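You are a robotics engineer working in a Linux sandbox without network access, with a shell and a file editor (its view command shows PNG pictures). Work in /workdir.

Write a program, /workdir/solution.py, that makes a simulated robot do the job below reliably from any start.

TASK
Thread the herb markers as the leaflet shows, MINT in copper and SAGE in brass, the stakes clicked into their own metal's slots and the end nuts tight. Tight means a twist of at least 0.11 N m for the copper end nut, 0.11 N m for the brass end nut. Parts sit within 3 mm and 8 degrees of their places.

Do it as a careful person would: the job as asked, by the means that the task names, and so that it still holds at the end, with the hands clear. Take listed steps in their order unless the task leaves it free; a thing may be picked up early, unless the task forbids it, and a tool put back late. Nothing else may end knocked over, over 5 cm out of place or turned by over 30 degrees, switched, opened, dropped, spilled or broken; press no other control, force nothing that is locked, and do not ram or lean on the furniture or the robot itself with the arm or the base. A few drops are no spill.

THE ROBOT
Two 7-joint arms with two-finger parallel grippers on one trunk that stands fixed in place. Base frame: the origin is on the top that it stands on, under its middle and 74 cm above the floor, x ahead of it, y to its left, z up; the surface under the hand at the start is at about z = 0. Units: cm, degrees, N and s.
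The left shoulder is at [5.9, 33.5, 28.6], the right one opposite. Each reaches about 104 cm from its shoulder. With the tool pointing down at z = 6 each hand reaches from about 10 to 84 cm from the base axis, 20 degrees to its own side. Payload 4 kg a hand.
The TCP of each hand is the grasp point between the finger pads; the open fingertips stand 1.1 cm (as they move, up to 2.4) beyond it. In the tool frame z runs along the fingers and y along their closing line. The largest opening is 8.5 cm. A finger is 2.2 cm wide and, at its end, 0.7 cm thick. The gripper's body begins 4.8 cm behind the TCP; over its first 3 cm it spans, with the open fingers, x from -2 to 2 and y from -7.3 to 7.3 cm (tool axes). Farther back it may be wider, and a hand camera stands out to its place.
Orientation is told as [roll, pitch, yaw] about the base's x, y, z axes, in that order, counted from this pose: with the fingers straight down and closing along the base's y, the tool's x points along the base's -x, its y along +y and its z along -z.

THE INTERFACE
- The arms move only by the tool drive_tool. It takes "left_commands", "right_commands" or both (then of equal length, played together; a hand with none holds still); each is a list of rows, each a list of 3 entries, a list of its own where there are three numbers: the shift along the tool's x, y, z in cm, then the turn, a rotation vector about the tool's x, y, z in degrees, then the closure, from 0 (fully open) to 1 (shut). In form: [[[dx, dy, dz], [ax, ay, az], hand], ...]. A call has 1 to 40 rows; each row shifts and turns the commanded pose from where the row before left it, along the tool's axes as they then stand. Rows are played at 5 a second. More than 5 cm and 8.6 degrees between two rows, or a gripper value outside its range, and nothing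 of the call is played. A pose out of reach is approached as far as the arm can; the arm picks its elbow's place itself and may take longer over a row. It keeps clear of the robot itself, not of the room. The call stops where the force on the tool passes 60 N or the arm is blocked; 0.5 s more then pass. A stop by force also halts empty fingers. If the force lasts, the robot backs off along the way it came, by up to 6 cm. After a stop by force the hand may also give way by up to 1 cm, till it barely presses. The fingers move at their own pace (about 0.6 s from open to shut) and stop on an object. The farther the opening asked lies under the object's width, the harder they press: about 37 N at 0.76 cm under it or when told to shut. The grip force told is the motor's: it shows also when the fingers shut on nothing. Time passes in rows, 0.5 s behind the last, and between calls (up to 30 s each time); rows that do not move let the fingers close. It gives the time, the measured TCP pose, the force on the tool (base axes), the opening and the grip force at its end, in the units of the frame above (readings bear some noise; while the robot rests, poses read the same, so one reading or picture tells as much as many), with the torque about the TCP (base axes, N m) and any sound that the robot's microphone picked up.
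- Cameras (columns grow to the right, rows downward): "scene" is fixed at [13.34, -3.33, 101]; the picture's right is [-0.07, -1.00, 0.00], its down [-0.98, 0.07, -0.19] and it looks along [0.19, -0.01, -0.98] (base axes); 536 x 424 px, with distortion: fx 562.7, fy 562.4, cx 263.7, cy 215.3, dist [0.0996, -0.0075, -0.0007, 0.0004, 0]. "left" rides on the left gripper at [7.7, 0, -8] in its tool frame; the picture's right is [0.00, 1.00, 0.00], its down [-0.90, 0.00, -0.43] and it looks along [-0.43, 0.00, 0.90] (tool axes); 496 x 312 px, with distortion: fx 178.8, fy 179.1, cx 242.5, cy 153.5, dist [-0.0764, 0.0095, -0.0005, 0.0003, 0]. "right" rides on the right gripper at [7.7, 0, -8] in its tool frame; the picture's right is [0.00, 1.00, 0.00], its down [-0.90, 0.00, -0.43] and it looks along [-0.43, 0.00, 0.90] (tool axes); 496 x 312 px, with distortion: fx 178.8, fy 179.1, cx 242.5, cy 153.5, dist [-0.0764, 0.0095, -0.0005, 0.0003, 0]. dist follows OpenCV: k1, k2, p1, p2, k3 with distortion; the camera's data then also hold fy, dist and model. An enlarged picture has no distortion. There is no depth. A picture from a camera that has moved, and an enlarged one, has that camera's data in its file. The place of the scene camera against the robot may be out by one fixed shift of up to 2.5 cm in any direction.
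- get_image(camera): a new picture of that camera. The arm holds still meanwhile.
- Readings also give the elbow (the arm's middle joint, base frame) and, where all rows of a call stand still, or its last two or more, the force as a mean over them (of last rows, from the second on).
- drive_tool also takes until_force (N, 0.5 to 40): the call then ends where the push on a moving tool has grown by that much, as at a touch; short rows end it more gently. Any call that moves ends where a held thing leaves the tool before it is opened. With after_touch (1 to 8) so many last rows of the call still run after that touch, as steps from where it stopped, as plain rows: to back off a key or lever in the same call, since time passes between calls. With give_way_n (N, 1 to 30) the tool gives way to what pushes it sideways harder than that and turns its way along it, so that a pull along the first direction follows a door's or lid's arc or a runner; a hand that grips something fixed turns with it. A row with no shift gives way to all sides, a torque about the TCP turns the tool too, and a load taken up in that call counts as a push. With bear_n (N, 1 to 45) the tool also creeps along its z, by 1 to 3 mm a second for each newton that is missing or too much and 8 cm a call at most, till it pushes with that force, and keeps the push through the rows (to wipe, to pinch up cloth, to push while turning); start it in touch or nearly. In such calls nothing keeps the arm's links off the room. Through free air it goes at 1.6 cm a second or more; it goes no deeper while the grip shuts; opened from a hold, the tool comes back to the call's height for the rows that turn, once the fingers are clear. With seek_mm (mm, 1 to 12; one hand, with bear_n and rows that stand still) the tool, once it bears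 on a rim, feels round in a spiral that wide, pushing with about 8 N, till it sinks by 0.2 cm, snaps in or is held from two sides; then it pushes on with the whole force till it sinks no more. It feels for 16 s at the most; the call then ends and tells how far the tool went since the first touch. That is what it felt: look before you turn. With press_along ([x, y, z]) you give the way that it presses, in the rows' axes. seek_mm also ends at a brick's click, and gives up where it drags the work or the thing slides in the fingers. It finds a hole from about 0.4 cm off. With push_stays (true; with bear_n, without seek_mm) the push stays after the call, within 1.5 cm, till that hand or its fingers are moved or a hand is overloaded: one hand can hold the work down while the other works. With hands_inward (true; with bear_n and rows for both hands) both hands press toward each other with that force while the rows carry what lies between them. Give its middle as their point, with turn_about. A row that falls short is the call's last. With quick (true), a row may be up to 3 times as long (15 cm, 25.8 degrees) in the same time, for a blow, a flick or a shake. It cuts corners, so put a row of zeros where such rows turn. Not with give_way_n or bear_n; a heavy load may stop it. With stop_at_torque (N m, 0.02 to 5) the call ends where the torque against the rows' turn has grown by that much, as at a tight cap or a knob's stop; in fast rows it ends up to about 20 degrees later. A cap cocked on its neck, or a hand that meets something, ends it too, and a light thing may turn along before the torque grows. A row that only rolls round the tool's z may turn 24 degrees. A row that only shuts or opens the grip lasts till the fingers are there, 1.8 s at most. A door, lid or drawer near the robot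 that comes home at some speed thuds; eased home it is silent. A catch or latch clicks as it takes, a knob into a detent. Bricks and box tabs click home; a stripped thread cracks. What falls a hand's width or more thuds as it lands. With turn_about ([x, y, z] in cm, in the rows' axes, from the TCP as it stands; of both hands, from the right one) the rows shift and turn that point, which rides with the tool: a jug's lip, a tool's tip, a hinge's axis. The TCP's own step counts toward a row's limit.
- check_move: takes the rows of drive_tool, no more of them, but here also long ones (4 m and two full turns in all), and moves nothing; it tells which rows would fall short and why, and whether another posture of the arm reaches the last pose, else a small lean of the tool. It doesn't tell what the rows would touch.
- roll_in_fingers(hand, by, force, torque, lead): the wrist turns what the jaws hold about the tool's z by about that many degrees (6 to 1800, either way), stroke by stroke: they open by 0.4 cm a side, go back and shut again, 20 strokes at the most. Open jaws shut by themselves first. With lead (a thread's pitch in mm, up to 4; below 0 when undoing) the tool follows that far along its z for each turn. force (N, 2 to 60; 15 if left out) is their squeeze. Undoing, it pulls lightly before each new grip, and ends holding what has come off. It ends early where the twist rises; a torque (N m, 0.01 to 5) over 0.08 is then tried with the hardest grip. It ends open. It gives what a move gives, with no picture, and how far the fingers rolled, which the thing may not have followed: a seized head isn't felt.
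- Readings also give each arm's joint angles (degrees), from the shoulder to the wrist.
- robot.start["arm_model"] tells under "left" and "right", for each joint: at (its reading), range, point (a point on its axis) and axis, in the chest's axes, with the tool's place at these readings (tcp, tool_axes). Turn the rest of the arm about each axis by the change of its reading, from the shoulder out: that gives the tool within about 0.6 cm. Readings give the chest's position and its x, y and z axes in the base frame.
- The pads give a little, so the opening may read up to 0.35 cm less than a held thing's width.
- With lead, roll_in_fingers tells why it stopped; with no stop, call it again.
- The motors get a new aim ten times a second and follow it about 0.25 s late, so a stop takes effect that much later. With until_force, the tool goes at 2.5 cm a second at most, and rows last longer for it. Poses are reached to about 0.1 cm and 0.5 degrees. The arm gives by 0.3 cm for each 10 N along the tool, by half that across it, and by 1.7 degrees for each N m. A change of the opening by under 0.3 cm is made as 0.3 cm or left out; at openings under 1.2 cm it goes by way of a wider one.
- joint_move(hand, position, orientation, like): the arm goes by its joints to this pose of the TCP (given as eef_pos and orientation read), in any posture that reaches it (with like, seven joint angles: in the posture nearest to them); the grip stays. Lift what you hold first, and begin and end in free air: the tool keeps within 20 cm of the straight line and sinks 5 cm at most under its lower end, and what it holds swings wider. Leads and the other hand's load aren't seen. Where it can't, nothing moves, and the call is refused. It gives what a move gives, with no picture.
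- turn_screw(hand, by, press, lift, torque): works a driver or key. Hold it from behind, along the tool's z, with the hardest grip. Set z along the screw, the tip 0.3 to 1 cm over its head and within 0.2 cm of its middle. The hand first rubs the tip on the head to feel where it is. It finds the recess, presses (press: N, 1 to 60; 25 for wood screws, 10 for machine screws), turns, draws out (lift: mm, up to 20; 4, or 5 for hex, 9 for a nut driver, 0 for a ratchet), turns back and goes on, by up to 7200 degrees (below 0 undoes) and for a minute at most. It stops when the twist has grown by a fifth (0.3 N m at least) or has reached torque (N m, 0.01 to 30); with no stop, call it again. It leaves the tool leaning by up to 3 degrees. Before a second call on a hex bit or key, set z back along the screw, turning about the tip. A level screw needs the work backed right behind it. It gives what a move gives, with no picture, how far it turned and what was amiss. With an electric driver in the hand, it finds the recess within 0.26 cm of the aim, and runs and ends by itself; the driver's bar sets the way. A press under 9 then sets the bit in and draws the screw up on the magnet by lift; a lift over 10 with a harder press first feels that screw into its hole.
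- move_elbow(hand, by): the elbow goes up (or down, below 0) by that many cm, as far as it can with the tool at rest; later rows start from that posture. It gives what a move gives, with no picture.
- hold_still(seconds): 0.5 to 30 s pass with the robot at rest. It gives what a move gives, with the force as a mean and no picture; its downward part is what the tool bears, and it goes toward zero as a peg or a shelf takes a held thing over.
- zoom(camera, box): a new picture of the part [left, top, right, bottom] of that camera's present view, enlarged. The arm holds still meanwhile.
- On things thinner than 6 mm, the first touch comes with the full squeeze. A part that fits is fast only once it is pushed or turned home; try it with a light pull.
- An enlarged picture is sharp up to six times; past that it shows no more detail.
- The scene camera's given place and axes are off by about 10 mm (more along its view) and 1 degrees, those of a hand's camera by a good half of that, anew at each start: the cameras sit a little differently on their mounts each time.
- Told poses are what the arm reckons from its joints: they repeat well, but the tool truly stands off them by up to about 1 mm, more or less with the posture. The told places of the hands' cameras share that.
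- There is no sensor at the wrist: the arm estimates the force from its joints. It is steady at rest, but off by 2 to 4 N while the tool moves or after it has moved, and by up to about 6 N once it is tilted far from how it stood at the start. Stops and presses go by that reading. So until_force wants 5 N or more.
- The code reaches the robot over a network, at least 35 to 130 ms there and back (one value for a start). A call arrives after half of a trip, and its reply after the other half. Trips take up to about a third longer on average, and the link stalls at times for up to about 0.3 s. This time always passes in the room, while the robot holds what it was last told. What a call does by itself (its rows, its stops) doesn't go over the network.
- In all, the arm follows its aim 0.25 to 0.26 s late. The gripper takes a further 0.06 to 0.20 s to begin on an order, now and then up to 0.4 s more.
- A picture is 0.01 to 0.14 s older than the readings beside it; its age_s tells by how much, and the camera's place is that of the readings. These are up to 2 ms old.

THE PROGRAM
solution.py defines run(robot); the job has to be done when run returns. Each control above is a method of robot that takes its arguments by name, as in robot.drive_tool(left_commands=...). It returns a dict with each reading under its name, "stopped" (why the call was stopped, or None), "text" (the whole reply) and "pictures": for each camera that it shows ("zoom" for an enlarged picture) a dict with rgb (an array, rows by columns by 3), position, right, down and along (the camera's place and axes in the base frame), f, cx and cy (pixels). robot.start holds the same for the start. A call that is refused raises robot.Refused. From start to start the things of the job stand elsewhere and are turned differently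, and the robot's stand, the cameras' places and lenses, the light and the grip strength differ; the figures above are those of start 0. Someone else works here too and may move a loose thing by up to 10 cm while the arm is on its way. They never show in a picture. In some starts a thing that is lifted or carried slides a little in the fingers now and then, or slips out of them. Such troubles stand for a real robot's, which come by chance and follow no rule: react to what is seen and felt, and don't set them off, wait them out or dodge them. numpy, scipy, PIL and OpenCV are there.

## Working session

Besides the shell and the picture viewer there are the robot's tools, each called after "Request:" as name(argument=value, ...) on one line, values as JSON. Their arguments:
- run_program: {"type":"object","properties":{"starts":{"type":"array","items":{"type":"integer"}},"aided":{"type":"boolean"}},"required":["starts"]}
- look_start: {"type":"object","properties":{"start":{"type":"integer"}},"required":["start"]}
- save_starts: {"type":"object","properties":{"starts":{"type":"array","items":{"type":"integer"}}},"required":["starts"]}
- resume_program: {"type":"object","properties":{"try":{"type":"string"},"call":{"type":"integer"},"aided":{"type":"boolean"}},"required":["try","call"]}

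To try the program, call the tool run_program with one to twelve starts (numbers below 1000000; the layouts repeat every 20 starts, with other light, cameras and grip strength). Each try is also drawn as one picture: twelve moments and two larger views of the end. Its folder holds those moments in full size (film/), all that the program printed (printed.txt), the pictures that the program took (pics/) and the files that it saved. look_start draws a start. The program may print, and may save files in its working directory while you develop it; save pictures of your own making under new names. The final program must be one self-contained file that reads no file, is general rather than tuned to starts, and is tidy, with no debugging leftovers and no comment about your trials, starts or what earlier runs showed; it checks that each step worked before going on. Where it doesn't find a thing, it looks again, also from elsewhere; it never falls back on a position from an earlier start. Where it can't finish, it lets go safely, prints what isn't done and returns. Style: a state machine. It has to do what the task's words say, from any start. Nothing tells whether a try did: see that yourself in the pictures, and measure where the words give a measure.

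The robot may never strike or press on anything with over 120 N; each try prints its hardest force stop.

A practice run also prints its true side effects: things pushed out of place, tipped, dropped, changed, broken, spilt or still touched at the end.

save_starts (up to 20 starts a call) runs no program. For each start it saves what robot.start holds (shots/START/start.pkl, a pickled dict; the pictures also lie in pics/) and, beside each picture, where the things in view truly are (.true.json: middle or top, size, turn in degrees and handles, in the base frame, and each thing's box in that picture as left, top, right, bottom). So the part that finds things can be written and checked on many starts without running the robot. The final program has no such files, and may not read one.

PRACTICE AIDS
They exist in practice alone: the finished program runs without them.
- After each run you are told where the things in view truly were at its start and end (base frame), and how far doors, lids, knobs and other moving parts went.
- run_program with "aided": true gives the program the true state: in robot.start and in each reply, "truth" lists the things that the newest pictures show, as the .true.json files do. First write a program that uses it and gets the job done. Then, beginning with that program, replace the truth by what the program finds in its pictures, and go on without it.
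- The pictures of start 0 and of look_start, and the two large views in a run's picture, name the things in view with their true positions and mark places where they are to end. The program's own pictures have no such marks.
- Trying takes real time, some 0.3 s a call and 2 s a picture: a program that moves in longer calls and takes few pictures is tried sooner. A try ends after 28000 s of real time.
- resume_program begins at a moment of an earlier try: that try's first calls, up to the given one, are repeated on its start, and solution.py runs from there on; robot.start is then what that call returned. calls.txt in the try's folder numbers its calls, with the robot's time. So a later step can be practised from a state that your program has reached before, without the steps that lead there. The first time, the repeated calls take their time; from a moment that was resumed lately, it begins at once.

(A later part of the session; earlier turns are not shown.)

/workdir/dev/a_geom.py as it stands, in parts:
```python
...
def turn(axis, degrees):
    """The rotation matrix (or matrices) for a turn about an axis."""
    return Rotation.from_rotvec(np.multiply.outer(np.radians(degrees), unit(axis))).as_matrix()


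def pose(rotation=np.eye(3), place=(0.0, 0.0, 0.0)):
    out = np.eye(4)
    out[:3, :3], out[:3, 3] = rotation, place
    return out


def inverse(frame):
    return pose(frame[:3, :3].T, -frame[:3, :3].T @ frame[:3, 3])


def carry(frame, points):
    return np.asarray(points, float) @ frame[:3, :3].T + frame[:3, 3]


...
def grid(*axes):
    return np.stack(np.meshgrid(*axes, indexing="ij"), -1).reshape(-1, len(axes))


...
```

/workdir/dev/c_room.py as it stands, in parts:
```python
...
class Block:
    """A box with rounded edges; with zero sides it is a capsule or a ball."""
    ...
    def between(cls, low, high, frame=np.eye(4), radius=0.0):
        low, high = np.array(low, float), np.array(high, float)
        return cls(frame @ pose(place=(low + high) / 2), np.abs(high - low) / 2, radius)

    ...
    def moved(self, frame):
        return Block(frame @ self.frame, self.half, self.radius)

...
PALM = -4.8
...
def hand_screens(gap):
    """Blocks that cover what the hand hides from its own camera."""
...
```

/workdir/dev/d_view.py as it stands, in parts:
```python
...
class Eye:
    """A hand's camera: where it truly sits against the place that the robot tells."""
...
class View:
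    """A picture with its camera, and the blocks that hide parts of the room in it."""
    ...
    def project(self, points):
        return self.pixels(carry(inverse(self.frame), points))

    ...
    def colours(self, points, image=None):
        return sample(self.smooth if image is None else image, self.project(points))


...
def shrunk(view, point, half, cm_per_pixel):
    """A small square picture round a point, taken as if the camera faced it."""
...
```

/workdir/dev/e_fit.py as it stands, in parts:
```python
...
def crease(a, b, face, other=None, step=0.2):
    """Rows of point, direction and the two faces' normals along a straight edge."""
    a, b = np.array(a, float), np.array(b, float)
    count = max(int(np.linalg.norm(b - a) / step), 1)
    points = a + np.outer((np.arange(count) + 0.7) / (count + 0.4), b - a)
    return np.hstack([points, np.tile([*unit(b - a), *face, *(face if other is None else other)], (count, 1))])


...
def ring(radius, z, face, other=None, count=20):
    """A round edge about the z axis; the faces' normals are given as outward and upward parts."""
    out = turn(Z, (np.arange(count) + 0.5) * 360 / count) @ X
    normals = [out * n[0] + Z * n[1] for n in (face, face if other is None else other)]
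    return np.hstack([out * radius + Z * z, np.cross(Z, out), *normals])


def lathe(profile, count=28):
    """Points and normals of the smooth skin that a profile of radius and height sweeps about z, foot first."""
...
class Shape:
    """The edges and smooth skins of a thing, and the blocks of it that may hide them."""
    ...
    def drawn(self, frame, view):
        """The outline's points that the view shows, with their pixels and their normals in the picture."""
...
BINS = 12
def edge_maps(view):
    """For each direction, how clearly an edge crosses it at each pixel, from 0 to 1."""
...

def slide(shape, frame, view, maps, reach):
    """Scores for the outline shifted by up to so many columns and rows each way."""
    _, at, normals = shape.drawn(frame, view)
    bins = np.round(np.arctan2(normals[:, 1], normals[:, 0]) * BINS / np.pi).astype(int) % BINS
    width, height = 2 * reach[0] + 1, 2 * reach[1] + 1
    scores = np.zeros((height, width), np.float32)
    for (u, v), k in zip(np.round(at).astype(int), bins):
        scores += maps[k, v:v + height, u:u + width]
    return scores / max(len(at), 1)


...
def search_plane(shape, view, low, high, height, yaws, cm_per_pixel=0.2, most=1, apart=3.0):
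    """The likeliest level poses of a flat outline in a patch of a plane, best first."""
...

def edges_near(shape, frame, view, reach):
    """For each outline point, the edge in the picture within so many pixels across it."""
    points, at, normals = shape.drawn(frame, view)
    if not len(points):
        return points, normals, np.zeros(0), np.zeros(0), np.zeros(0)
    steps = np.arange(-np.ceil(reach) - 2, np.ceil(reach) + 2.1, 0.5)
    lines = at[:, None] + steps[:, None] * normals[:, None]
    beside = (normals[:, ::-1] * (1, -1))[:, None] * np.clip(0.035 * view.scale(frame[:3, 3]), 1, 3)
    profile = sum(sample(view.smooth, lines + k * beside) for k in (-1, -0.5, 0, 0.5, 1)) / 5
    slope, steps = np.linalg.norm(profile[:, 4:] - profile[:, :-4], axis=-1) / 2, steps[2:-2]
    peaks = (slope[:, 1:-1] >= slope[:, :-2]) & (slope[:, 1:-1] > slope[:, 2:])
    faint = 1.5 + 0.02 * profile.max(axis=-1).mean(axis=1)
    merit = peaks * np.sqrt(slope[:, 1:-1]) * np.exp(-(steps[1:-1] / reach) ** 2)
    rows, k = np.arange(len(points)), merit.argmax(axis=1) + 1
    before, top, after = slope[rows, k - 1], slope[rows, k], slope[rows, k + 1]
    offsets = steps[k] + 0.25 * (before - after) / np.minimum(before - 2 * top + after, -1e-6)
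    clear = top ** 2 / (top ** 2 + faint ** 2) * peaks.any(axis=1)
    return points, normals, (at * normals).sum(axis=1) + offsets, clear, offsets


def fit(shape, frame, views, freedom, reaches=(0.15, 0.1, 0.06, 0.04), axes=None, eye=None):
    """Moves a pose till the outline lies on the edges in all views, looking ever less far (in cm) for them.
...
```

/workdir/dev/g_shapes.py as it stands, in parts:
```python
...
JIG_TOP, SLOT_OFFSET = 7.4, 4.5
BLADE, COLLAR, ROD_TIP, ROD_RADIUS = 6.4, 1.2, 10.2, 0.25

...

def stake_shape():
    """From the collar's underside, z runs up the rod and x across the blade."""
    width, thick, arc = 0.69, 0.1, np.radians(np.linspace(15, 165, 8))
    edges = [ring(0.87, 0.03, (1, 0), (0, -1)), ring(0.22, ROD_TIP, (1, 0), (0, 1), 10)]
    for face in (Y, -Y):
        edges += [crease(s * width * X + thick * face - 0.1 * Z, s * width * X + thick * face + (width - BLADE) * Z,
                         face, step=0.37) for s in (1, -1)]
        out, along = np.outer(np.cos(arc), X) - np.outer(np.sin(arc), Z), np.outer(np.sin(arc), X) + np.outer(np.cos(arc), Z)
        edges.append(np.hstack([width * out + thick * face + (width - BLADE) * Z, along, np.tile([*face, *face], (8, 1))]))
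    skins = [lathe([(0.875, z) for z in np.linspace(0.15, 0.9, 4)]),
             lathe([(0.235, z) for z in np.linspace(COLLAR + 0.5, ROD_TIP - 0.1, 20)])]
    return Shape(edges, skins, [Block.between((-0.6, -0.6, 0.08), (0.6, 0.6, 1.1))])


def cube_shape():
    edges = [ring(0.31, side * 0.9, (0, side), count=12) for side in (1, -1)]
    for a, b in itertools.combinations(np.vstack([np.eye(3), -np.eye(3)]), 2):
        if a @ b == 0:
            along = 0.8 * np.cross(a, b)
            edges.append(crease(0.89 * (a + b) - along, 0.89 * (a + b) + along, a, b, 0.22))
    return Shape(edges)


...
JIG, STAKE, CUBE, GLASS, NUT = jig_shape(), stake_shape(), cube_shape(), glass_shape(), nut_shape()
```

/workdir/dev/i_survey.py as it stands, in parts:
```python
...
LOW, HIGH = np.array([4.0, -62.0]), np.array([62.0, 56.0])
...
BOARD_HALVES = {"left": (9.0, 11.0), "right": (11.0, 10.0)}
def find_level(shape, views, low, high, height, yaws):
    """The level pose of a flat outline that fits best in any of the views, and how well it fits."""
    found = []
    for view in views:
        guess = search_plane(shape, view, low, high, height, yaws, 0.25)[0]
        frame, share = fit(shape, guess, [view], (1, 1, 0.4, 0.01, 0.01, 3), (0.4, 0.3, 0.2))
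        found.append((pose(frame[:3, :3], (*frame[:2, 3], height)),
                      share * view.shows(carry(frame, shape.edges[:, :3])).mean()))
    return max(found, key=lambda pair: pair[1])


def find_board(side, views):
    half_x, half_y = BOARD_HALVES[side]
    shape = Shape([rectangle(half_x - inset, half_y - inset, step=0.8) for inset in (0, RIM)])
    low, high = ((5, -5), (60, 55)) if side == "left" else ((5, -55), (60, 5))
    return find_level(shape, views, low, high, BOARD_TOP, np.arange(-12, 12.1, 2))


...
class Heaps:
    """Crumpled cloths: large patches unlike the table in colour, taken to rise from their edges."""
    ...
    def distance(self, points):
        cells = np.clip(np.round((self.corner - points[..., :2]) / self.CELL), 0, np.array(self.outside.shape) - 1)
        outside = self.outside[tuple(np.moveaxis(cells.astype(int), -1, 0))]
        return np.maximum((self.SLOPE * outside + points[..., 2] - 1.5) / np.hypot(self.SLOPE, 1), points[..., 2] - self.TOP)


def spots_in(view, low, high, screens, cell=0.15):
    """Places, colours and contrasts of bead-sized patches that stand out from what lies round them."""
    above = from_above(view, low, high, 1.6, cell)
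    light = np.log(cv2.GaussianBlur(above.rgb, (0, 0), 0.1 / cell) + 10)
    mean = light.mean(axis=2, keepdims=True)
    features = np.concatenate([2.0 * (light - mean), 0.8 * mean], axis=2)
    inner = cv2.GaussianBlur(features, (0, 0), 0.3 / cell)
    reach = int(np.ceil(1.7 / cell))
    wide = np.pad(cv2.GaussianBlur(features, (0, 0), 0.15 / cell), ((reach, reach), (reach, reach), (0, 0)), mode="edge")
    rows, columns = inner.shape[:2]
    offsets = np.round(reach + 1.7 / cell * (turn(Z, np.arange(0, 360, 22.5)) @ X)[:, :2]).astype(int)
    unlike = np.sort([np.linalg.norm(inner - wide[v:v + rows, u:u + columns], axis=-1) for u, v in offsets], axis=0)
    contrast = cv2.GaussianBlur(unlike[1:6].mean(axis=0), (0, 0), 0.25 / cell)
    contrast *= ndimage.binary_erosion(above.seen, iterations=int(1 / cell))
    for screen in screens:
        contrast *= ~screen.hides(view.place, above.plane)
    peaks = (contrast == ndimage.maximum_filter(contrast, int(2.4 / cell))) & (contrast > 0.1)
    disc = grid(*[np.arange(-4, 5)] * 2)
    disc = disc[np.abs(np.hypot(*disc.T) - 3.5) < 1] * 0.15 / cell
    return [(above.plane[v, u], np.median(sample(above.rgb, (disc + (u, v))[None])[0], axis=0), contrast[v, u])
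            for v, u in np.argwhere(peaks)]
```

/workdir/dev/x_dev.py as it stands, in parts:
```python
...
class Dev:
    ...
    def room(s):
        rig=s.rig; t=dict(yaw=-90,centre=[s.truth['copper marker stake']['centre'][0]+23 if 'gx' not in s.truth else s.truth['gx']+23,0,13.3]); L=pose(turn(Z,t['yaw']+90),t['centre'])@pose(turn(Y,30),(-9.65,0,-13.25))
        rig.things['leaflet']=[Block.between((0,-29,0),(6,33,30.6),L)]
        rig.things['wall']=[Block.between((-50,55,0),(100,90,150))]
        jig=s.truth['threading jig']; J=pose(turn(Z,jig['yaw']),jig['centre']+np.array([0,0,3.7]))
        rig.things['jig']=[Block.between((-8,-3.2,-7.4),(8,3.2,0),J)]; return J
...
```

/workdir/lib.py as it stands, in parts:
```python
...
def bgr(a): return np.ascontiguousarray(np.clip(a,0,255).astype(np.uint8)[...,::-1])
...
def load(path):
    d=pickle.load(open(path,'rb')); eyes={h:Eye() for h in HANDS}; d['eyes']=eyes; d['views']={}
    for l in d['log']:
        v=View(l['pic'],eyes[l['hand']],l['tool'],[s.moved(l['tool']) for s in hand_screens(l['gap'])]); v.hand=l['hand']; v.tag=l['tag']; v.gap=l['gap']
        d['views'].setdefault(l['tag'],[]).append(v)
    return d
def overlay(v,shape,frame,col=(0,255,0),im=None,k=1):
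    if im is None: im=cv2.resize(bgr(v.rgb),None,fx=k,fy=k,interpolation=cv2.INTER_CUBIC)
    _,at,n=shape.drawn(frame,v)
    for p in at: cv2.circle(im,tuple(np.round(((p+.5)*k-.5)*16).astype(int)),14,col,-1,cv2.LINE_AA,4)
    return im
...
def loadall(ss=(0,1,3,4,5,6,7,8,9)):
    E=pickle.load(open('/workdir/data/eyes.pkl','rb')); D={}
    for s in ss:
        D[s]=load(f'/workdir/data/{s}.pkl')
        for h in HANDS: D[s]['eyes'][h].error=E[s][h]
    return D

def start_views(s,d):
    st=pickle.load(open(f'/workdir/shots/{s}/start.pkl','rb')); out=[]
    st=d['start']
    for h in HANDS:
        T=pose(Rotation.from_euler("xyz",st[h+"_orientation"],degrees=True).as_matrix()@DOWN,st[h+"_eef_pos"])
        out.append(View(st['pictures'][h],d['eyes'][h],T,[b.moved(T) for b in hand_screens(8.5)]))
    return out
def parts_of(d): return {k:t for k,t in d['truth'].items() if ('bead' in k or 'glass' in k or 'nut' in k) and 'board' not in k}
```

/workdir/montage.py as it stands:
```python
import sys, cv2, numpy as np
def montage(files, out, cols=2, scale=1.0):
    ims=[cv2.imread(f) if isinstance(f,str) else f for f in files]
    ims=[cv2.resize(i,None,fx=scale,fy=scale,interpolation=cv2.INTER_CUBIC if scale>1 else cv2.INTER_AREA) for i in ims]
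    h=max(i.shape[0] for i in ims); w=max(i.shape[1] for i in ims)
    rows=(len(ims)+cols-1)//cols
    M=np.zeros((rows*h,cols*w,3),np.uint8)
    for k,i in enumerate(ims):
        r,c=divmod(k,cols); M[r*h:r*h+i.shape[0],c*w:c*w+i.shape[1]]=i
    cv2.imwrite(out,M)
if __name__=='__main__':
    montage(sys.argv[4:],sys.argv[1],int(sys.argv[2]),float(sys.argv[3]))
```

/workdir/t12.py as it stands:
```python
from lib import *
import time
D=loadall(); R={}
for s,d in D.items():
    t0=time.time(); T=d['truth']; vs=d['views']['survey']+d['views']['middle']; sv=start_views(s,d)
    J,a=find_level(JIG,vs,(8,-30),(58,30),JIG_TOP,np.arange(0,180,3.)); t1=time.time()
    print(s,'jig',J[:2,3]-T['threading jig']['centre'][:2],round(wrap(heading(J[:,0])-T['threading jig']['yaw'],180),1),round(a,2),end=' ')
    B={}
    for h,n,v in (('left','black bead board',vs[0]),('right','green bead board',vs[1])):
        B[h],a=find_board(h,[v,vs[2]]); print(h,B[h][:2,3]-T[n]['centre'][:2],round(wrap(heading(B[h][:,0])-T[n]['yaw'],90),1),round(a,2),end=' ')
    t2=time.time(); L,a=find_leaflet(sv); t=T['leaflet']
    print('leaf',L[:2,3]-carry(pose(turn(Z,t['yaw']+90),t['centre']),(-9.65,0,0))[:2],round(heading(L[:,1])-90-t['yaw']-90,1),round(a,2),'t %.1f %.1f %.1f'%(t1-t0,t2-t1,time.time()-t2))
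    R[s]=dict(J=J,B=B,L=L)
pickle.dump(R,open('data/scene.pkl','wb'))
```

```bash
cd /workdir; python3 - <<'EOF'
p='/workdir/dev/i_survey.py'; s=open(p).read()
s=s.replace("""        guess = search_plane(shape, view, low, high, height, yaws, 0.25)[0]
        frame, share = fit(shape, guess, [view], (1, 1, 0.4, 0.01, 0.01, 3), (0.4, 0.3, 0.2))
""","""        guess = search_plane(shape, view, low, high, height, yaws, 0.17)[0]
        frame, share = fit(shape, guess, [view], (1, 1, 0.4, 0.01, 0.01, 3), (0.3, 0.2, 0.2))
""").replace("np.arange(-12, 12.1, 2))","np.arange(-12, 12.1, 1))")
open(p,'w').write(s)
EOF
python3 t12.py | cut -c1-110
cat > t13.py <<'EOF'
from lib import *
import time,sys
D=loadall(); R=pickle.load(open('data/scene.pkl','rb')); ims=[]
for s,d in D.items():
    r=R[s]; T=d['truth']; vs=d['views']['survey']+d['views']['middle']; sv=start_views(s,d)
    jig=[Block.between((-8.1,-3.3,-7.4),(8.1,3.3,0),r['J']),Block.between((-8.8,-4.5,-7.4),(8.8,4.5,-6.9),r['J'])]
    leaf=[Block.between((0,-21,0),(20,21,30.6),r['L'])]
    boards=[Block.between((-a,-b,-.8),(a,b,0),r['B'][h]) for h,(a,b) in BOARD_HALVES.items()]
    H=Heaps(vs+sv,jig+leaf+boards)
    P=parts_of(d); C=np.array([t['centre'] for t in P.values()]); best=np.zeros(len(C)); err=np.zeros(len(C)); fp=[]
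    t0=time.time()
    for v in vs[:2]:
        sp=[q for q in spots_in(v,LOW,HIGH,jig[:1]+leaf) if H.distance(q[0])>0]
        im=bgr(v.rgb)
        for p,c,k in sp:
            dd=np.linalg.norm(C[:,:2]-p[:2],axis=1); i=dd.argmin()
            if dd[i]<1.2:
                if k>best[i]: best[i]=k; err[i]=dd[i]
            else: fp.append(k)
            at=tuple(np.round(v.project(p)).astype(int)); cv2.circle(im,at,9,(0,255,0) if dd[i]<1.2 else (0,0,255)); 
            if dd[i]>=1.2: cv2.putText(im,'%d'%(100*k),at,0,.35,(0,255,255))
        G=grid(np.arange(0,70,1.),np.arange(-70,65,1.),[1.5]); 
        for p in G[H.distance(G)<0]: cv2.circle(im,tuple(np.round(v.project(p*(1,1,0))).astype(int)),1,(255,255,255))
        if str(s) in sys.argv[1:]: ims.append(im)
    o=np.argsort(best)[:4]; print(s,[(list(P)[i][:6],round(best[i],2)) for i in o],'err',err.max().round(2),'fp',len(fp),np.sort(fp)[::-1][:8],round(time.time()-t0,1))
montage(ims,'v/m.png',4,1)
EOF
python3 t13.py 0 4 5 8
```

```text
0 jig [ 0.09 -0.17] -0.6 0.9 left [ 0.06 -0.08] 0.3 0.93 right [ 0.   -0.23] -0.2 0.95 leaf [-0.15 -0.27] 1.0 
1 jig [ 0.08 -0.12] -0.5 0.91 left [ 0.08 -0.18] -0.7 0.92 right [-0.17 -0.11] -0.3 0.95 leaf [ 0.25 -0.83] 1.
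3 jig [-0.05 -0.17] -1.3 0.88 left [-0.   -0.28] -0.6 0.95 right [-0.32 -0.33] -0.8 0.97 leaf [ 0.25 -0.2 ] 0.
4 jig [-0.06 -0.14] 0.4 0.94 left [-0.11 -0.08] 0.2 0.96 right [-0.02 -0.23] 0.2 0.95 leaf [ 0.15 -0.32] 1.0 0
5 jig [0.09 0.13] -0.2 0.9 left [0.02 0.09] -0.1 0.92 right [-0.11 -0.1 ] -0.4 0.95 leaf [ 0.25 -0.52] 1.0 0.2
6 jig [-0.05 -0.07] -0.3 0.92 left [ 0.09 -0.07] -1.0 0.93 right [-0.07 -0.13] 0.1 0.93 leaf [ 0.05 -0.57] 1.0
7 jig [0.18 0.19] -0.4 0.85 left [0.18 0.25] 0.3 0.93 right [ 0.03 -0.05] 0.2 0.96 leaf [0.24 0.11] -1.0 0.25 
8 jig [-0.14 -0.01] -0.5 0.95 left [-0.03 -0.  ] -0.4 0.92 right [-0.1  -0.07] -0.5 0.95 leaf [ 0.45 -0.23] -1
9 jig [-0.17 -0.11] -0.1 0.9 left [-0.26 -0.2 ] -0.4 0.92 right [ 0.   -0.14] 0.1 0.95 leaf [ 0.05 -0.05] 0.0 
0 [('grey l', np.float64(0.45)), ('glass3', np.float64(0.58)), ('brass ', np.float64(0.59)), ('glass4', np.float64(0.63))] err 0.64 fp 83 [0.98 0.97 0.84 0.79 0.78 0.62 0.61 0.56] 1.2
1 [('red le', np.float64(0.0)), ('glass2', np.float64(0.38)), ('grey l', np.float64(0.41)), ('glass2', np.float64(0.52))] err 0.67 fp 114 [0.99 0.97 0.94 0.92 0.77 0.74 0.73 0.68] 1.1
3 [('grey l', np.float64(0.39)), ('glass4', np.float64(0.47)), ('glass2', np.float64(0.51)), ('pink l', np.float64(0.57))] err 0.65 fp 107 [1.05 1.02 1.01 0.98 0.79 0.66 0.64 0.62] 1.0
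4 [('glass2', np.float64(0.35)), ('grey l', np.float64(0.45)), ('glass1', np.float64(0.55)), ('copper', np.float64(0.62))] err 0.36 fp 96 [0.99 0.85 0.84 0.81 0.71 0.67 0.61 0.6 ] 1.1
5 [('glass1', np.float64(0.33)), ('red le', np.float64(0.46)), ('grey l', np.float64(0.48)), ('glass1', np.float64(0.53))] err 0.65 fp 95 [0.86 0.85 0.71 0.64 0.6  0.59 0.59 0.58] 1.2
6 [('glass3', np.float64(0.38)), ('red le', np.float64(0.46)), ('grey l', np.float64(0.47)), ('glass2', np.float64(0.47))] err 1.16 fp 98 [0.82 0.76 0.69 0.69 0.68 0.63 0.59 0.53] 1.1
7 [('grey l', np.float64(0.41)), ('glass3', np.float64(0.52)), ('pink l', np.float64(0.53)), ('glass4', np.float64(0.61))] err 0.46 fp 73 [1.1  0.99 0.93 0.75 0.75 0.71 0.67 0.61] 1.1
8 [('glass1', np.float64(0.45)), ('glass3', np.float64(0.46)), ('grey l', np.float64(0.49)), ('pink l', np.float64(0.57))] err 0.56 fp 113 [0.99 0.93 0.88 0.78 0.64 0.6  0.6  0.6 ] 1.1
9 [('glass1', np.float64(0.4)), ('grey l', np.float64(0.46)), ('yellow', np.float64(0.47)), ('glass3', np.float64(0.52))] err 0.76 fp 130 [0.87 0.85 0.84 0.81 0.7  0.65 0.62 0.61] 1.1
```

View /workdir/v/m.png

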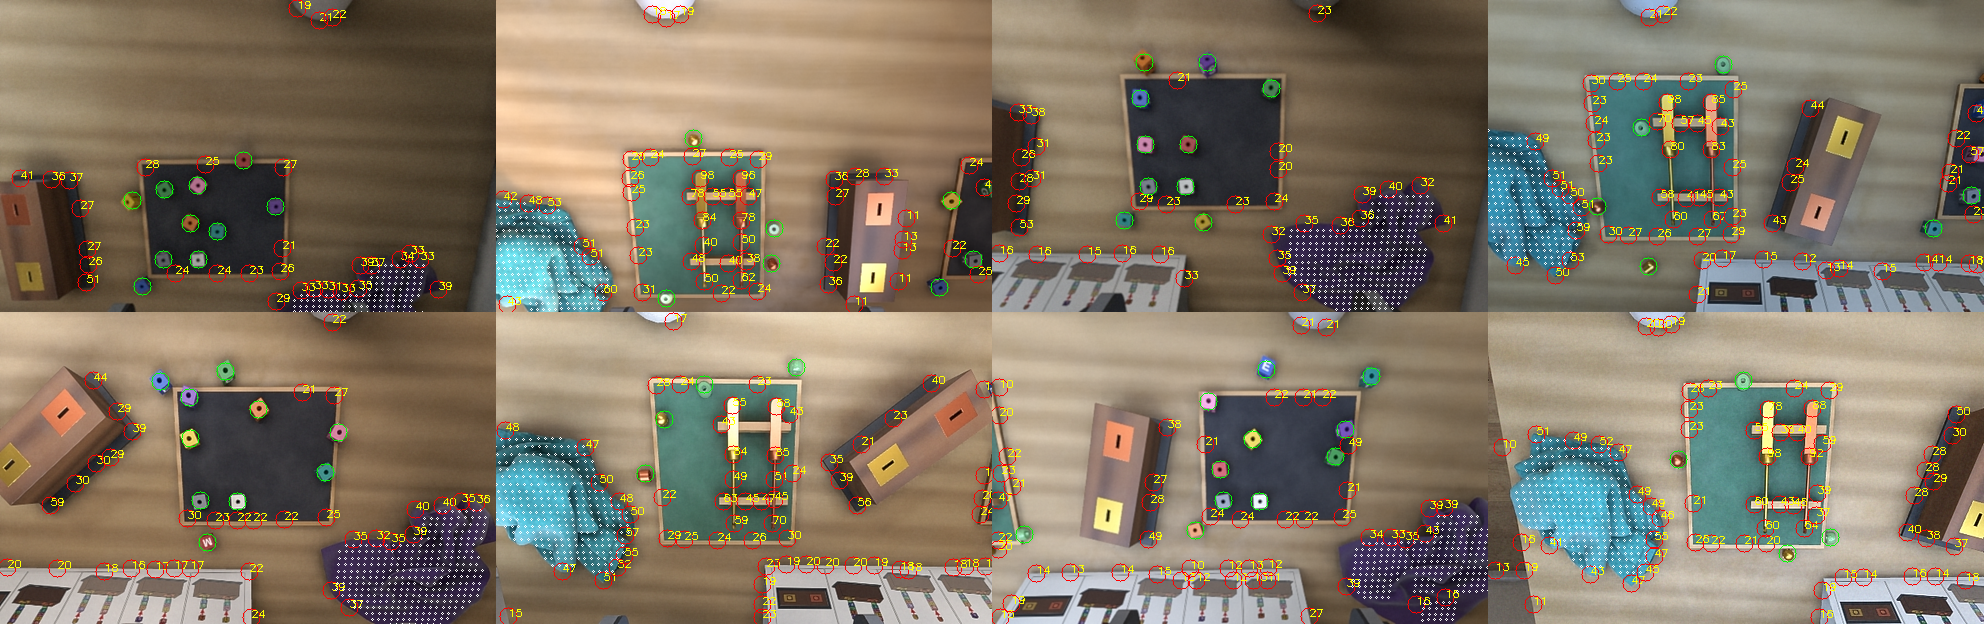

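```bash
cd /workdir; python3 - <<'EOF'
p='/workdir/dev/i_survey.py'; s=open(p).read()
a=s.index("    inner = cv2.GaussianBlur(features"); b=s.index("    contrast *= ndimage.binary_erosion")
s=s[:a]+"""    inner, reach = cv2.GaussianBlur(features, (0, 0), 0.25 / cell), int(2.1 / cell)
    wide = np.pad(inner, ((reach, reach), (reach, reach), (0, 0)), mode="edge")
    rows, columns = inner.shape[:2]
    offsets = np.round(reach * (1 + turn(Z, np.arange(0, 360, 7.5)) @ X)[:, :2]).astype(int)
    unlike = np.min([((inner - wide[v:v + rows, u:u + columns]) ** 2).sum(axis=2) for u, v in offsets], axis=0)
    contrast = cv2.GaussianBlur(np.sqrt(unlike), (0, 0), 0.5 / cell)
"""+s[b:]
s=s.replace("contrast > 0.1)","contrast > 0.07)")
open(p,'w').write(s)
EOF
sed -i "s/round(best\[i\],2)/float(round(best[i],2))/" t13.py
python3 t13.py 1 4 5 8
```

```text
0 [('glass3', 0.29), ('grey l', 0.37), ('glass4', 0.38), ('brass ', 0.41)] err 0.64 fp 38 [0.25 0.2  0.19 0.19 0.18 0.17 0.14 0.14] 1.8
1 [('glass2', 0.26), ('glass2', 0.26), ('grey l', 0.3), ('red le', 0.43)] err 0.87 fp 40 [0.38 0.29 0.29 0.29 0.26 0.25 0.23 0.21] 1.6
3 [('glass4', 0.17), ('glass2', 0.21), ('grey l', 0.31), ('copper', 0.33)] err 0.54 fp 42 [0.29 0.28 0.27 0.26 0.24 0.23 0.22 0.2 ] 1.6
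4 [('glass1', 0.21), ('glass2', 0.28), ('grey l', 0.35), ('copper', 0.48)] err 0.36 fp 35 [0.26 0.22 0.22 0.2  0.19 0.18 0.16 0.16] 1.5
5 [('glass1', 0.17), ('glass1', 0.24), ('red le', 0.35), ('grey l', 0.36)] err 0.43 fp 32 [0.43 0.39 0.22 0.2  0.19 0.18 0.16 0.14] 1.8
6 [('glass3', 0.16), ('glass2', 0.28), ('grey l', 0.36), ('pink l', 0.4)] err 1.05 fp 28 [0.25 0.21 0.2  0.19 0.19 0.16 0.15 0.15] 1.6
7 [('glass3', 0.23), ('grey l', 0.34), ('pink l', 0.41), ('glass4', 0.42)] err 0.41 fp 34 [0.23 0.21 0.21 0.19 0.18 0.17 0.15 0.14] 1.5
8 [('glass3', 0.22), ('glass1', 0.23), ('grey l', 0.35), ('orange', 0.42)] err 0.45 fp 27 [0.46 0.34 0.21 0.2  0.2  0.19 0.19 0.19] 1.5
9 [('glass1', 0.17), ('glass3', 0.33), ('yellow', 0.34), ('grey l', 0.35)] err 0.5 fp 47 [0.26 0.26 0.25 0.24 0.22 0.22 0.21 0.19] 1.7
```

View /workdir/v/m.png

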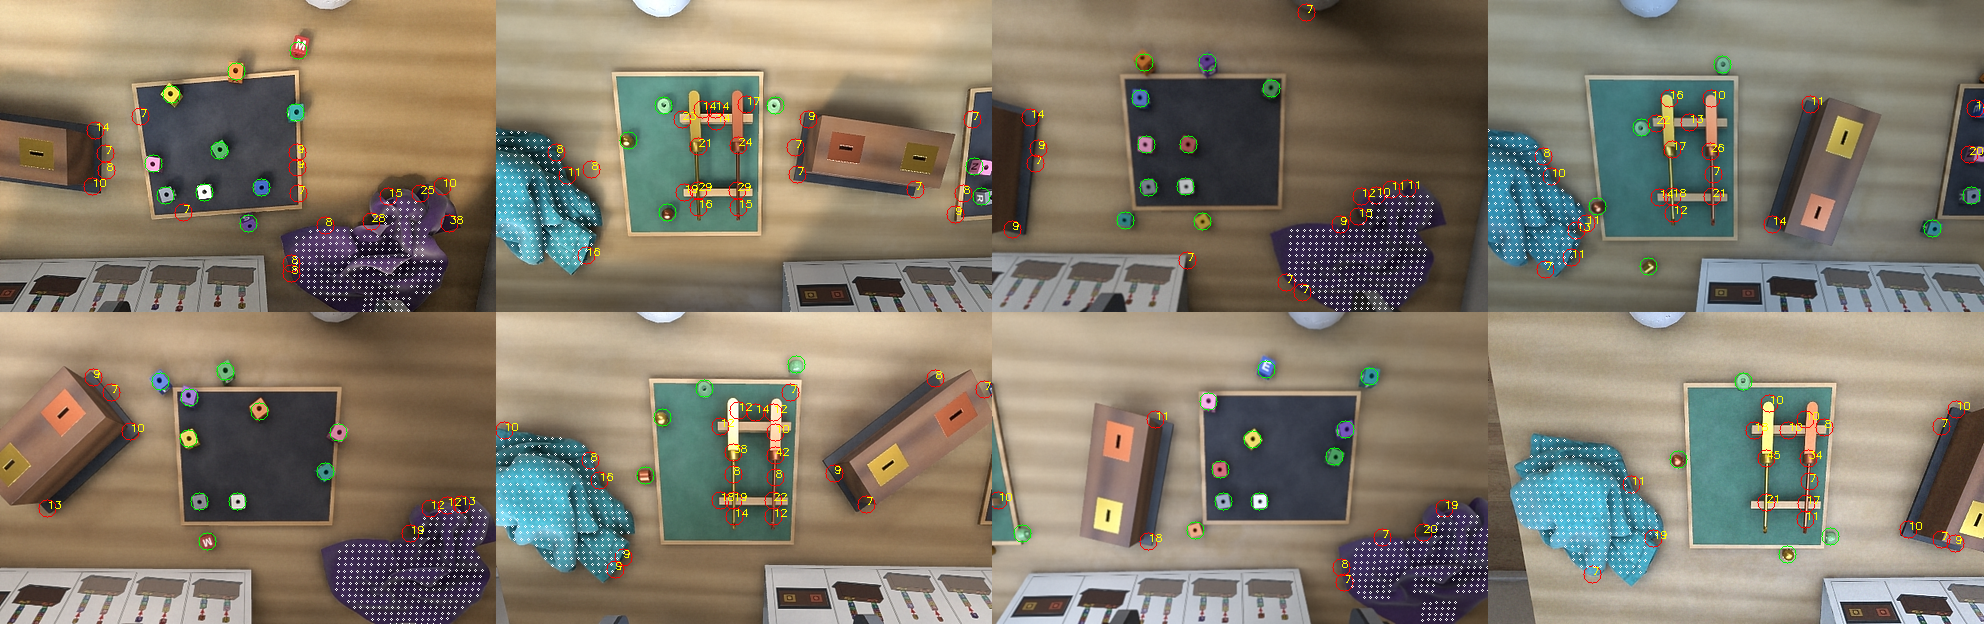

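```bash
cd /workdir; cat > t14.py <<'EOF'
from lib import *
D=loadall(); R=pickle.load(open('data/scene.pkl','rb')); ims=[]
for s in (0,4,7):
    d=D[s]; t=d['truth']['green bead board']; B=pose(turn(Z,t['yaw']+90),t['centre']*np.array([1,1,0]))
    for v in d['views']['copper marker stake'][:1]+d['views']['brass marker stake'][1:]:
        res=.04; xs=np.arange(10,-10,-res); ys=np.arange(11,-3,-res); P=carry(B,grid(xs,ys,[2.6])).reshape(len(xs),len(ys),3)
        im=bgr(v.colours(P,v.rgb))
        for x in range(-10,11,2): cv2.putText(im,str(x),(2,int((10-x)/res)+4),0,.4,(0,255,255)); cv2.line(im,(22,int((10-x)/res)),(350,int((10-x)/res)),(0,0,0) if 0 else (255,255,255),1) if 0 else cv2.line(im,(22,int((10-x)/res)),(34,int((10-x)/res)),(0,255,255))
        for y in range(-2,11,2): cv2.putText(im,str(y),(int((11-y)/res)-4,495),0,.4,(0,255,255)); cv2.line(im,(int((11-y)/res),470),(int((11-y)/res),482),(0,255,255))
        ims.append(im)
    print([ (carry(inverse(B),d['truth'][m+' marker stake']['centre'])) for m in ('copper','brass')])
montage(ims,'v/m.png',6,.9)
EOF
python3 t14.py
```

```text
[array([0.1, 6.5, 2.8]), array([0.1, 1. , 2.8])]
[array([0.1, 6.5, 2.8]), array([0.1, 1. , 2.8])]
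[array([0.1, 6.5, 2.8]), array([0.1, 1. , 2.8])]
```

View /workdir/v/m.png

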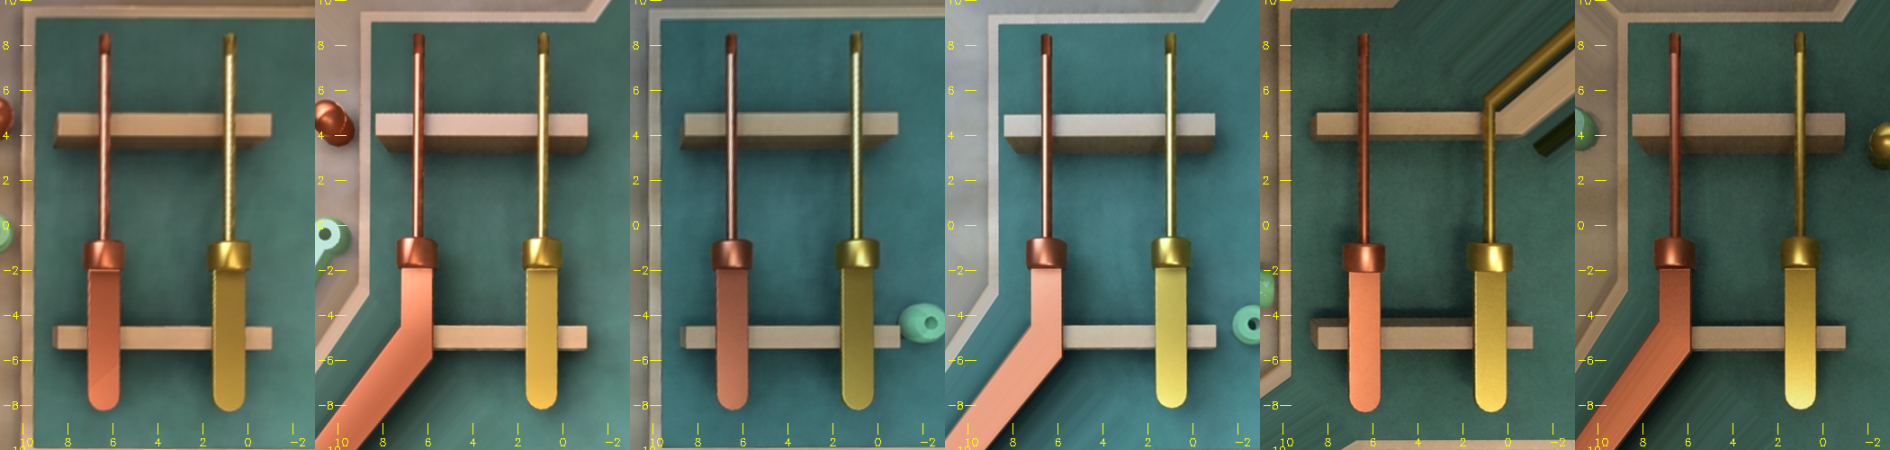

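```bash
cd /workdir; python3 - <<'EOF'
p='/workdir/dev/g_shapes.py'; s=open(p).read()
s=s.replace("BLADE, COLLAR, ROD_TIP, ROD_RADIUS = 6.4, 1.2, 10.2, 0.25","BLADE, COLLAR, ROD_TIP = 6.2, 1.2, 10.4")
a=s.index("def stake_shape"); b=s.index("def cube_shape")
s=s[:a]+'''def stake_shape():
    """From the collar's underside, z runs up the rod and x across the blade."""
    width, edges = 0.69, []
    out = turn(Y, np.linspace(105, 255, 9)) @ Z
    for face in (Y, -Y):
        end = 0.11 * face + (width - BLADE) * Z
        edges += [crease(0.11 * face - 0.1 * Z + side, end + side, face, step=0.37) for side in (width * X, -width * X)]
        edges.append(np.hstack([end + width * out, np.cross(Y, out), np.tile([*face, *face], (len(out), 1))]))
    for side in (X, -X):
        edges += [crease(width * side + face - 0.1 * Z, width * side + face + (width - BLADE) * Z, side, step=0.37)
                  for face in (0.11 * Y, -0.11 * Y)]
    collar = [(0.6, 0), (0.78, 0), (0.86, 0.03), (0.89, 0.13), (0.89, 0.45)]
    arc = np.radians([0, 25, 50, 75, 89])
    skins = [lathe(collar + [(r, COLLAR - z) for r, z in collar[::-1]]),
             lathe([(0.24, z) for z in np.linspace(COLLAR + 0.5, ROD_TIP - 0.5, 18)]),
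             lathe(np.column_stack([0.25 * np.cos(arc), ROD_TIP - 0.25 + 0.25 * np.sin(arc)]), 8)]
    return Shape(edges, skins, [Block.between((-0.6, -0.6, 0.08), (0.6, 0.6, 1.1))])


'''+s[b:]
open(p,'w').write(s)
EOF
cat > t15.py <<'EOF'
from lib import *
d=load('runs/012_start3/log.pkl'); ims=[]
K=pose(np.column_stack([-X,Y,-Z]),(0,0,ROD_TIP+PALM+.6))
for l in d['log']:
    if l['tag'] in ('stake_left','stake_hover','stake_slot'):
        e=Eye(); e.error=l['eye']; v=View(l['pic'],e,l['tool'],[s.moved(l['tool']) for s in hand_screens(l['gap'])])
        F=l['tool']@inverse(K); t=min([t for t in l['truth'] if 'stake' in t['name']],key=lambda t:np.linalg.norm(t['centre']-F[:3,3]))
        F2,a=fit(STAKE,F,[v],(.3,.3,.05,3,.5,8) if 0 else (.3,.05,.3,.5,3,8),(.3,.2,.1,.05,.03))
        inv=inverse(l['tool']); print(l['tag'],'collar',carry(inv@F2,(0,0,0)),'tip',carry(inv@F2,(0,0,-BLADE)),'centre',carry(inv@F2,(0,0,2.1)),'true',carry(inv,t['centre']),t['tilt'],round(a,2))
        im=overlay(v,STAKE,F2,k=2); ims.append(im[:,330:660])
montage(ims,'v/m.png',6,1)
EOF
python3 t15.py
```

```text
stake_left collar [ 0.2  -0.    6.09] tip [ 0.36  0.   12.29] centre [ 0.14 -0.    4.  ] true [0.03 0.   4.07] 35 0.75
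stake_hover collar [0.24 0.01 6.11] tip [ 0.36  0.02 12.3 ] centre [0.19 0.01 4.01] true [-0.    0.01  4.13] 1 0.78
stake_slot collar [0.24 0.   6.1 ] tip [ 0.43  0.03 12.3 ] centre [ 0.17 -0.01  4.  ] true [ 0.05 -0.03  4.1 ] 1 0.87
stake_left collar [-0.34  0.    6.24] tip [-0.35  0.   12.44] centre [-0.33  0.    4.14] true [ 0.1  -0.01  4.23] 35 0.46
stake_hover collar [-0.01 -0.    6.05] tip [ 0.26  0.01 12.24] centre [-0.1  -0.01  3.95] true [ 0.15 -0.    4.2 ] 1 0.55
stake_slot collar [-0.11 -0.02  6.15] tip [-0.04  0.01 12.35] centre [-0.13 -0.02  4.05] true [ 0.08 -0.01  4.29] 0 0.62
```

View /workdir/v/m.png

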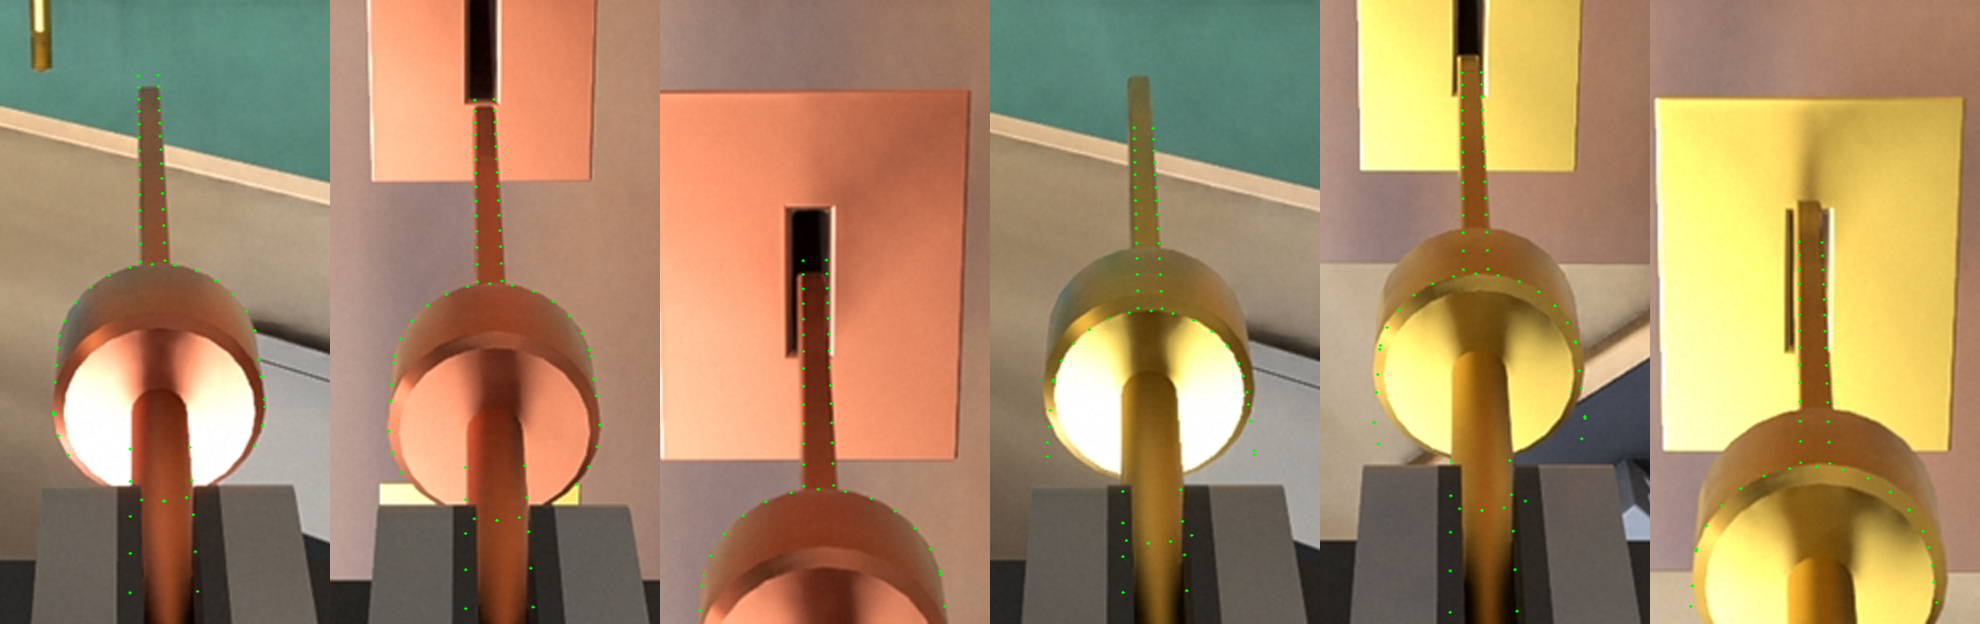

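```bash
cd /workdir; python3 - <<'EOF'
p='/workdir/dev/g_shapes.py'; s=open(p).read()
a=s.index("def stake_shape"); b=s.index("def cube_shape")
s=s[:a]+'''def stake_shape():
    """From the collar's underside, z runs up the rod and x across the blade."""
    width, thick = 0.69, 0.11
    out, end = turn(Y, np.linspace(90, 270, 11)) @ Z, (width - BLADE) * Z
    edges = [ring(0.89, COLLAR - 0.12, (1, 0), (0.7, 0.7)), ring(0.78, COLLAR, (0, 1))]
    for face in (Y, -Y):
        edges += [crease(width * side + thick * face - 0.1 * Z, width * side + thick * face + end, face, side, 0.37)
                  for side in (X, -X)]
        edges.append(np.hstack([end + thick * face + width * out, np.cross(Y, out), np.tile(face, (len(out), 1)), out]))
    collar, arc = [(0.6, 0), (0.78, 0), (0.86, 0.03), (0.89, 0.13), (0.89, 0.45)], np.radians([0, 25, 50, 75, 89])
    skins = [lathe(collar + [(0.89, 0.75), (0.89, COLLAR - 0.12)]),
             lathe([(0.24, z) for z in np.linspace(COLLAR + 0.5, ROD_TIP - 0.5, 18)]),
             lathe(np.column_stack([0.25 * np.cos(arc), ROD_TIP - 0.25 + 0.25 * np.sin(arc)]), 8),
             np.array([np.hstack([end + y * Y + width * out, out]) for y in np.linspace(-0.07, 0.07, 8)])]
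    return Shape(edges, skins, [Block.between((-0.6, -0.6, 0.08), (0.6, 0.6, 1.0))])


'''+s[b:]
open(p,'w').write(s)
p='/workdir/dev/e_fit.py'; s=open(p).read()
s=s.replace("""def slide(shape, frame, view, maps, reach):
    \"\"\"Scores for the outline shifted by up to so many columns and rows each way.\"\"\"
    _, at, normals = shape.drawn(frame, view)
    bins = np.round(np.arctan2(normals[:, 1], normals[:, 0]) * BINS / np.pi).astype(int) % BINS
""","""def bins_of(normals):
    return np.round(np.arctan2(normals[:, 1], normals[:, 0]) * BINS / np.pi).astype(int) % BINS


def slide(shape, frame, view, maps, reach):
    \"\"\"Scores for the outline shifted by up to so many columns and rows each way.\"\"\"
    _, at, normals = shape.drawn(frame, view)
""").replace("zip(np.round(at).astype(int), bins):","zip(np.round(at).astype(int), bins_of(normals)):")
s=s.replace("""def edges_near(""","""def search_steps(shape, frame, views, steps, size, cm_per_pixel, pivot=None):
    \"\"\"The best of the poses that small steps (shifts, then turns in degrees) along a pivot's axes lead to.\"\"\"
    pivot = frame if pivot is None else pivot
    turns = pivot[:3, :3] @ Rotation.from_rotvec(steps[:, 3:], degrees=True).as_matrix()
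    places, own, scores = carry(pivot, steps[:, :3]), inverse(pivot) @ frame, np.zeros(len(steps))
    for view in views:
        points = shape.drawn(frame, view)[0]
        if len(points):
            small = shrunk(view, carry(frame, points.mean(axis=0)), size, cm_per_pixel)
            maps, (points, _, normals) = edge_maps(small), shape.drawn(frame, view)
            for point, k in zip(carry(own, points), bins_of(normals)):
                u, v = np.clip(np.round(small.project(places + turns @ point)), 0, small.size - 1).astype(int).T
                scores += maps[k, v, u] / len(points)
    best = np.argmax(scores - 0.02 * (steps ** 2 / np.maximum(steps ** 2, 1e-9).max(axis=0)).sum(axis=1))
    return pose(turns[best], places[best]) @ own


def edges_near(""",1)
open(p,'w').write(s)
p='/workdir/t15.py'; s=open(p).read()
s=s.replace("        F2,a=fit(STAKE,F,[v],(.3,.3,.05,3,.5,8) if 0 else (.3,.05,.3,.5,3,8),(.3,.2,.1,.05,.03))","""        import time; t0=time.time(); F=search_steps(STAKE,F,[v],grid(np.arange(-.8,.81,.04),[0],np.arange(-.6,1.3,.15),[0],np.arange(-9,9.1,.4),[0]),4,.04,l['tool'])
        F2,a=fit(STAKE,F,[v],(.3,.05,.2,.5,3,8),(.05,.03,.02)); print(round(time.time()-t0,1),end=' ')""")
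open(p,'w').write(s)
EOF
python3 t15.py; cp v/m.png v/a.png; python3 - <<'EOF'
from lib import *
M=pickle.load(open('data/letters.pkl','rb')); ims=[]
for k,m in M.items():
    im=cv2.resize(bgr(m),None,fx=2.2,fy=2.2,interpolation=cv2.INTER_CUBIC); ims.append(im); print(k,np.median(m[8:-8,8:-8].reshape(-1,3),0))
montage(ims,'v/b.png',10,1); a=cv2.imread('v/a.png'); b=cv2.imread('v/b.png'); w=max(a.shape[1],b.shape[1]); cv2.imwrite('v/m.png',np.vstack([np.pad(r,((0,0),(0,w-r.shape[1]),(0,0))) for r in (a,b)]))
EOF
```

```text
0.3 stake_left collar [ 0.17 -0.01  6.12] tip [ 0.05 -0.03 12.32] centre [0.21 0.   4.02] true [0.03 0.   4.07] 35 0.77
0.3 stake_hover collar [0.23 0.01 6.09] tip [ 0.21  0.02 12.29] centre [0.24 0.01 3.99] true [-0.    0.01  4.13] 1 0.8
0.2 stake_slot collar [0.16 0.01 6.24] tip [ 0.1  -0.   12.44] centre [0.18 0.01 4.14] true [ 0.05 -0.03  4.1 ] 1 0.85
0.3 stake_left collar [ 0.29 -0.02  6.2 ] tip [ 0.16 -0.04 12.4 ] centre [ 0.33 -0.01  4.1 ] true [ 0.1  -0.01  4.23] 35 0.76
0.3 stake_hover collar [ 0.31 -0.01  6.26] tip [ 0.22 -0.02 12.46] centre [ 0.34 -0.01  4.16] true [ 0.15 -0.    4.2 ] 1 0.77
0.2 stake_slot collar [0.35 0.02 6.28] tip [ 0.57  0.02 12.48] centre [0.28 0.02 4.18] true [ 0.08 -0.01  4.29] 0 0.68
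teal letter bead [33.37 88.34 85.58]
green letter bead [39.03 59.74 41.8 ]
pink letter bead [124.99  72.11  95.23]
yellow letter bead [101.35  87.13  23.22]
orange letter bead [101.03  54.06  21.57]
purple letter bead [50.16 35.98 74.35]
white letter bead [73.16 73.03 70.68]
```

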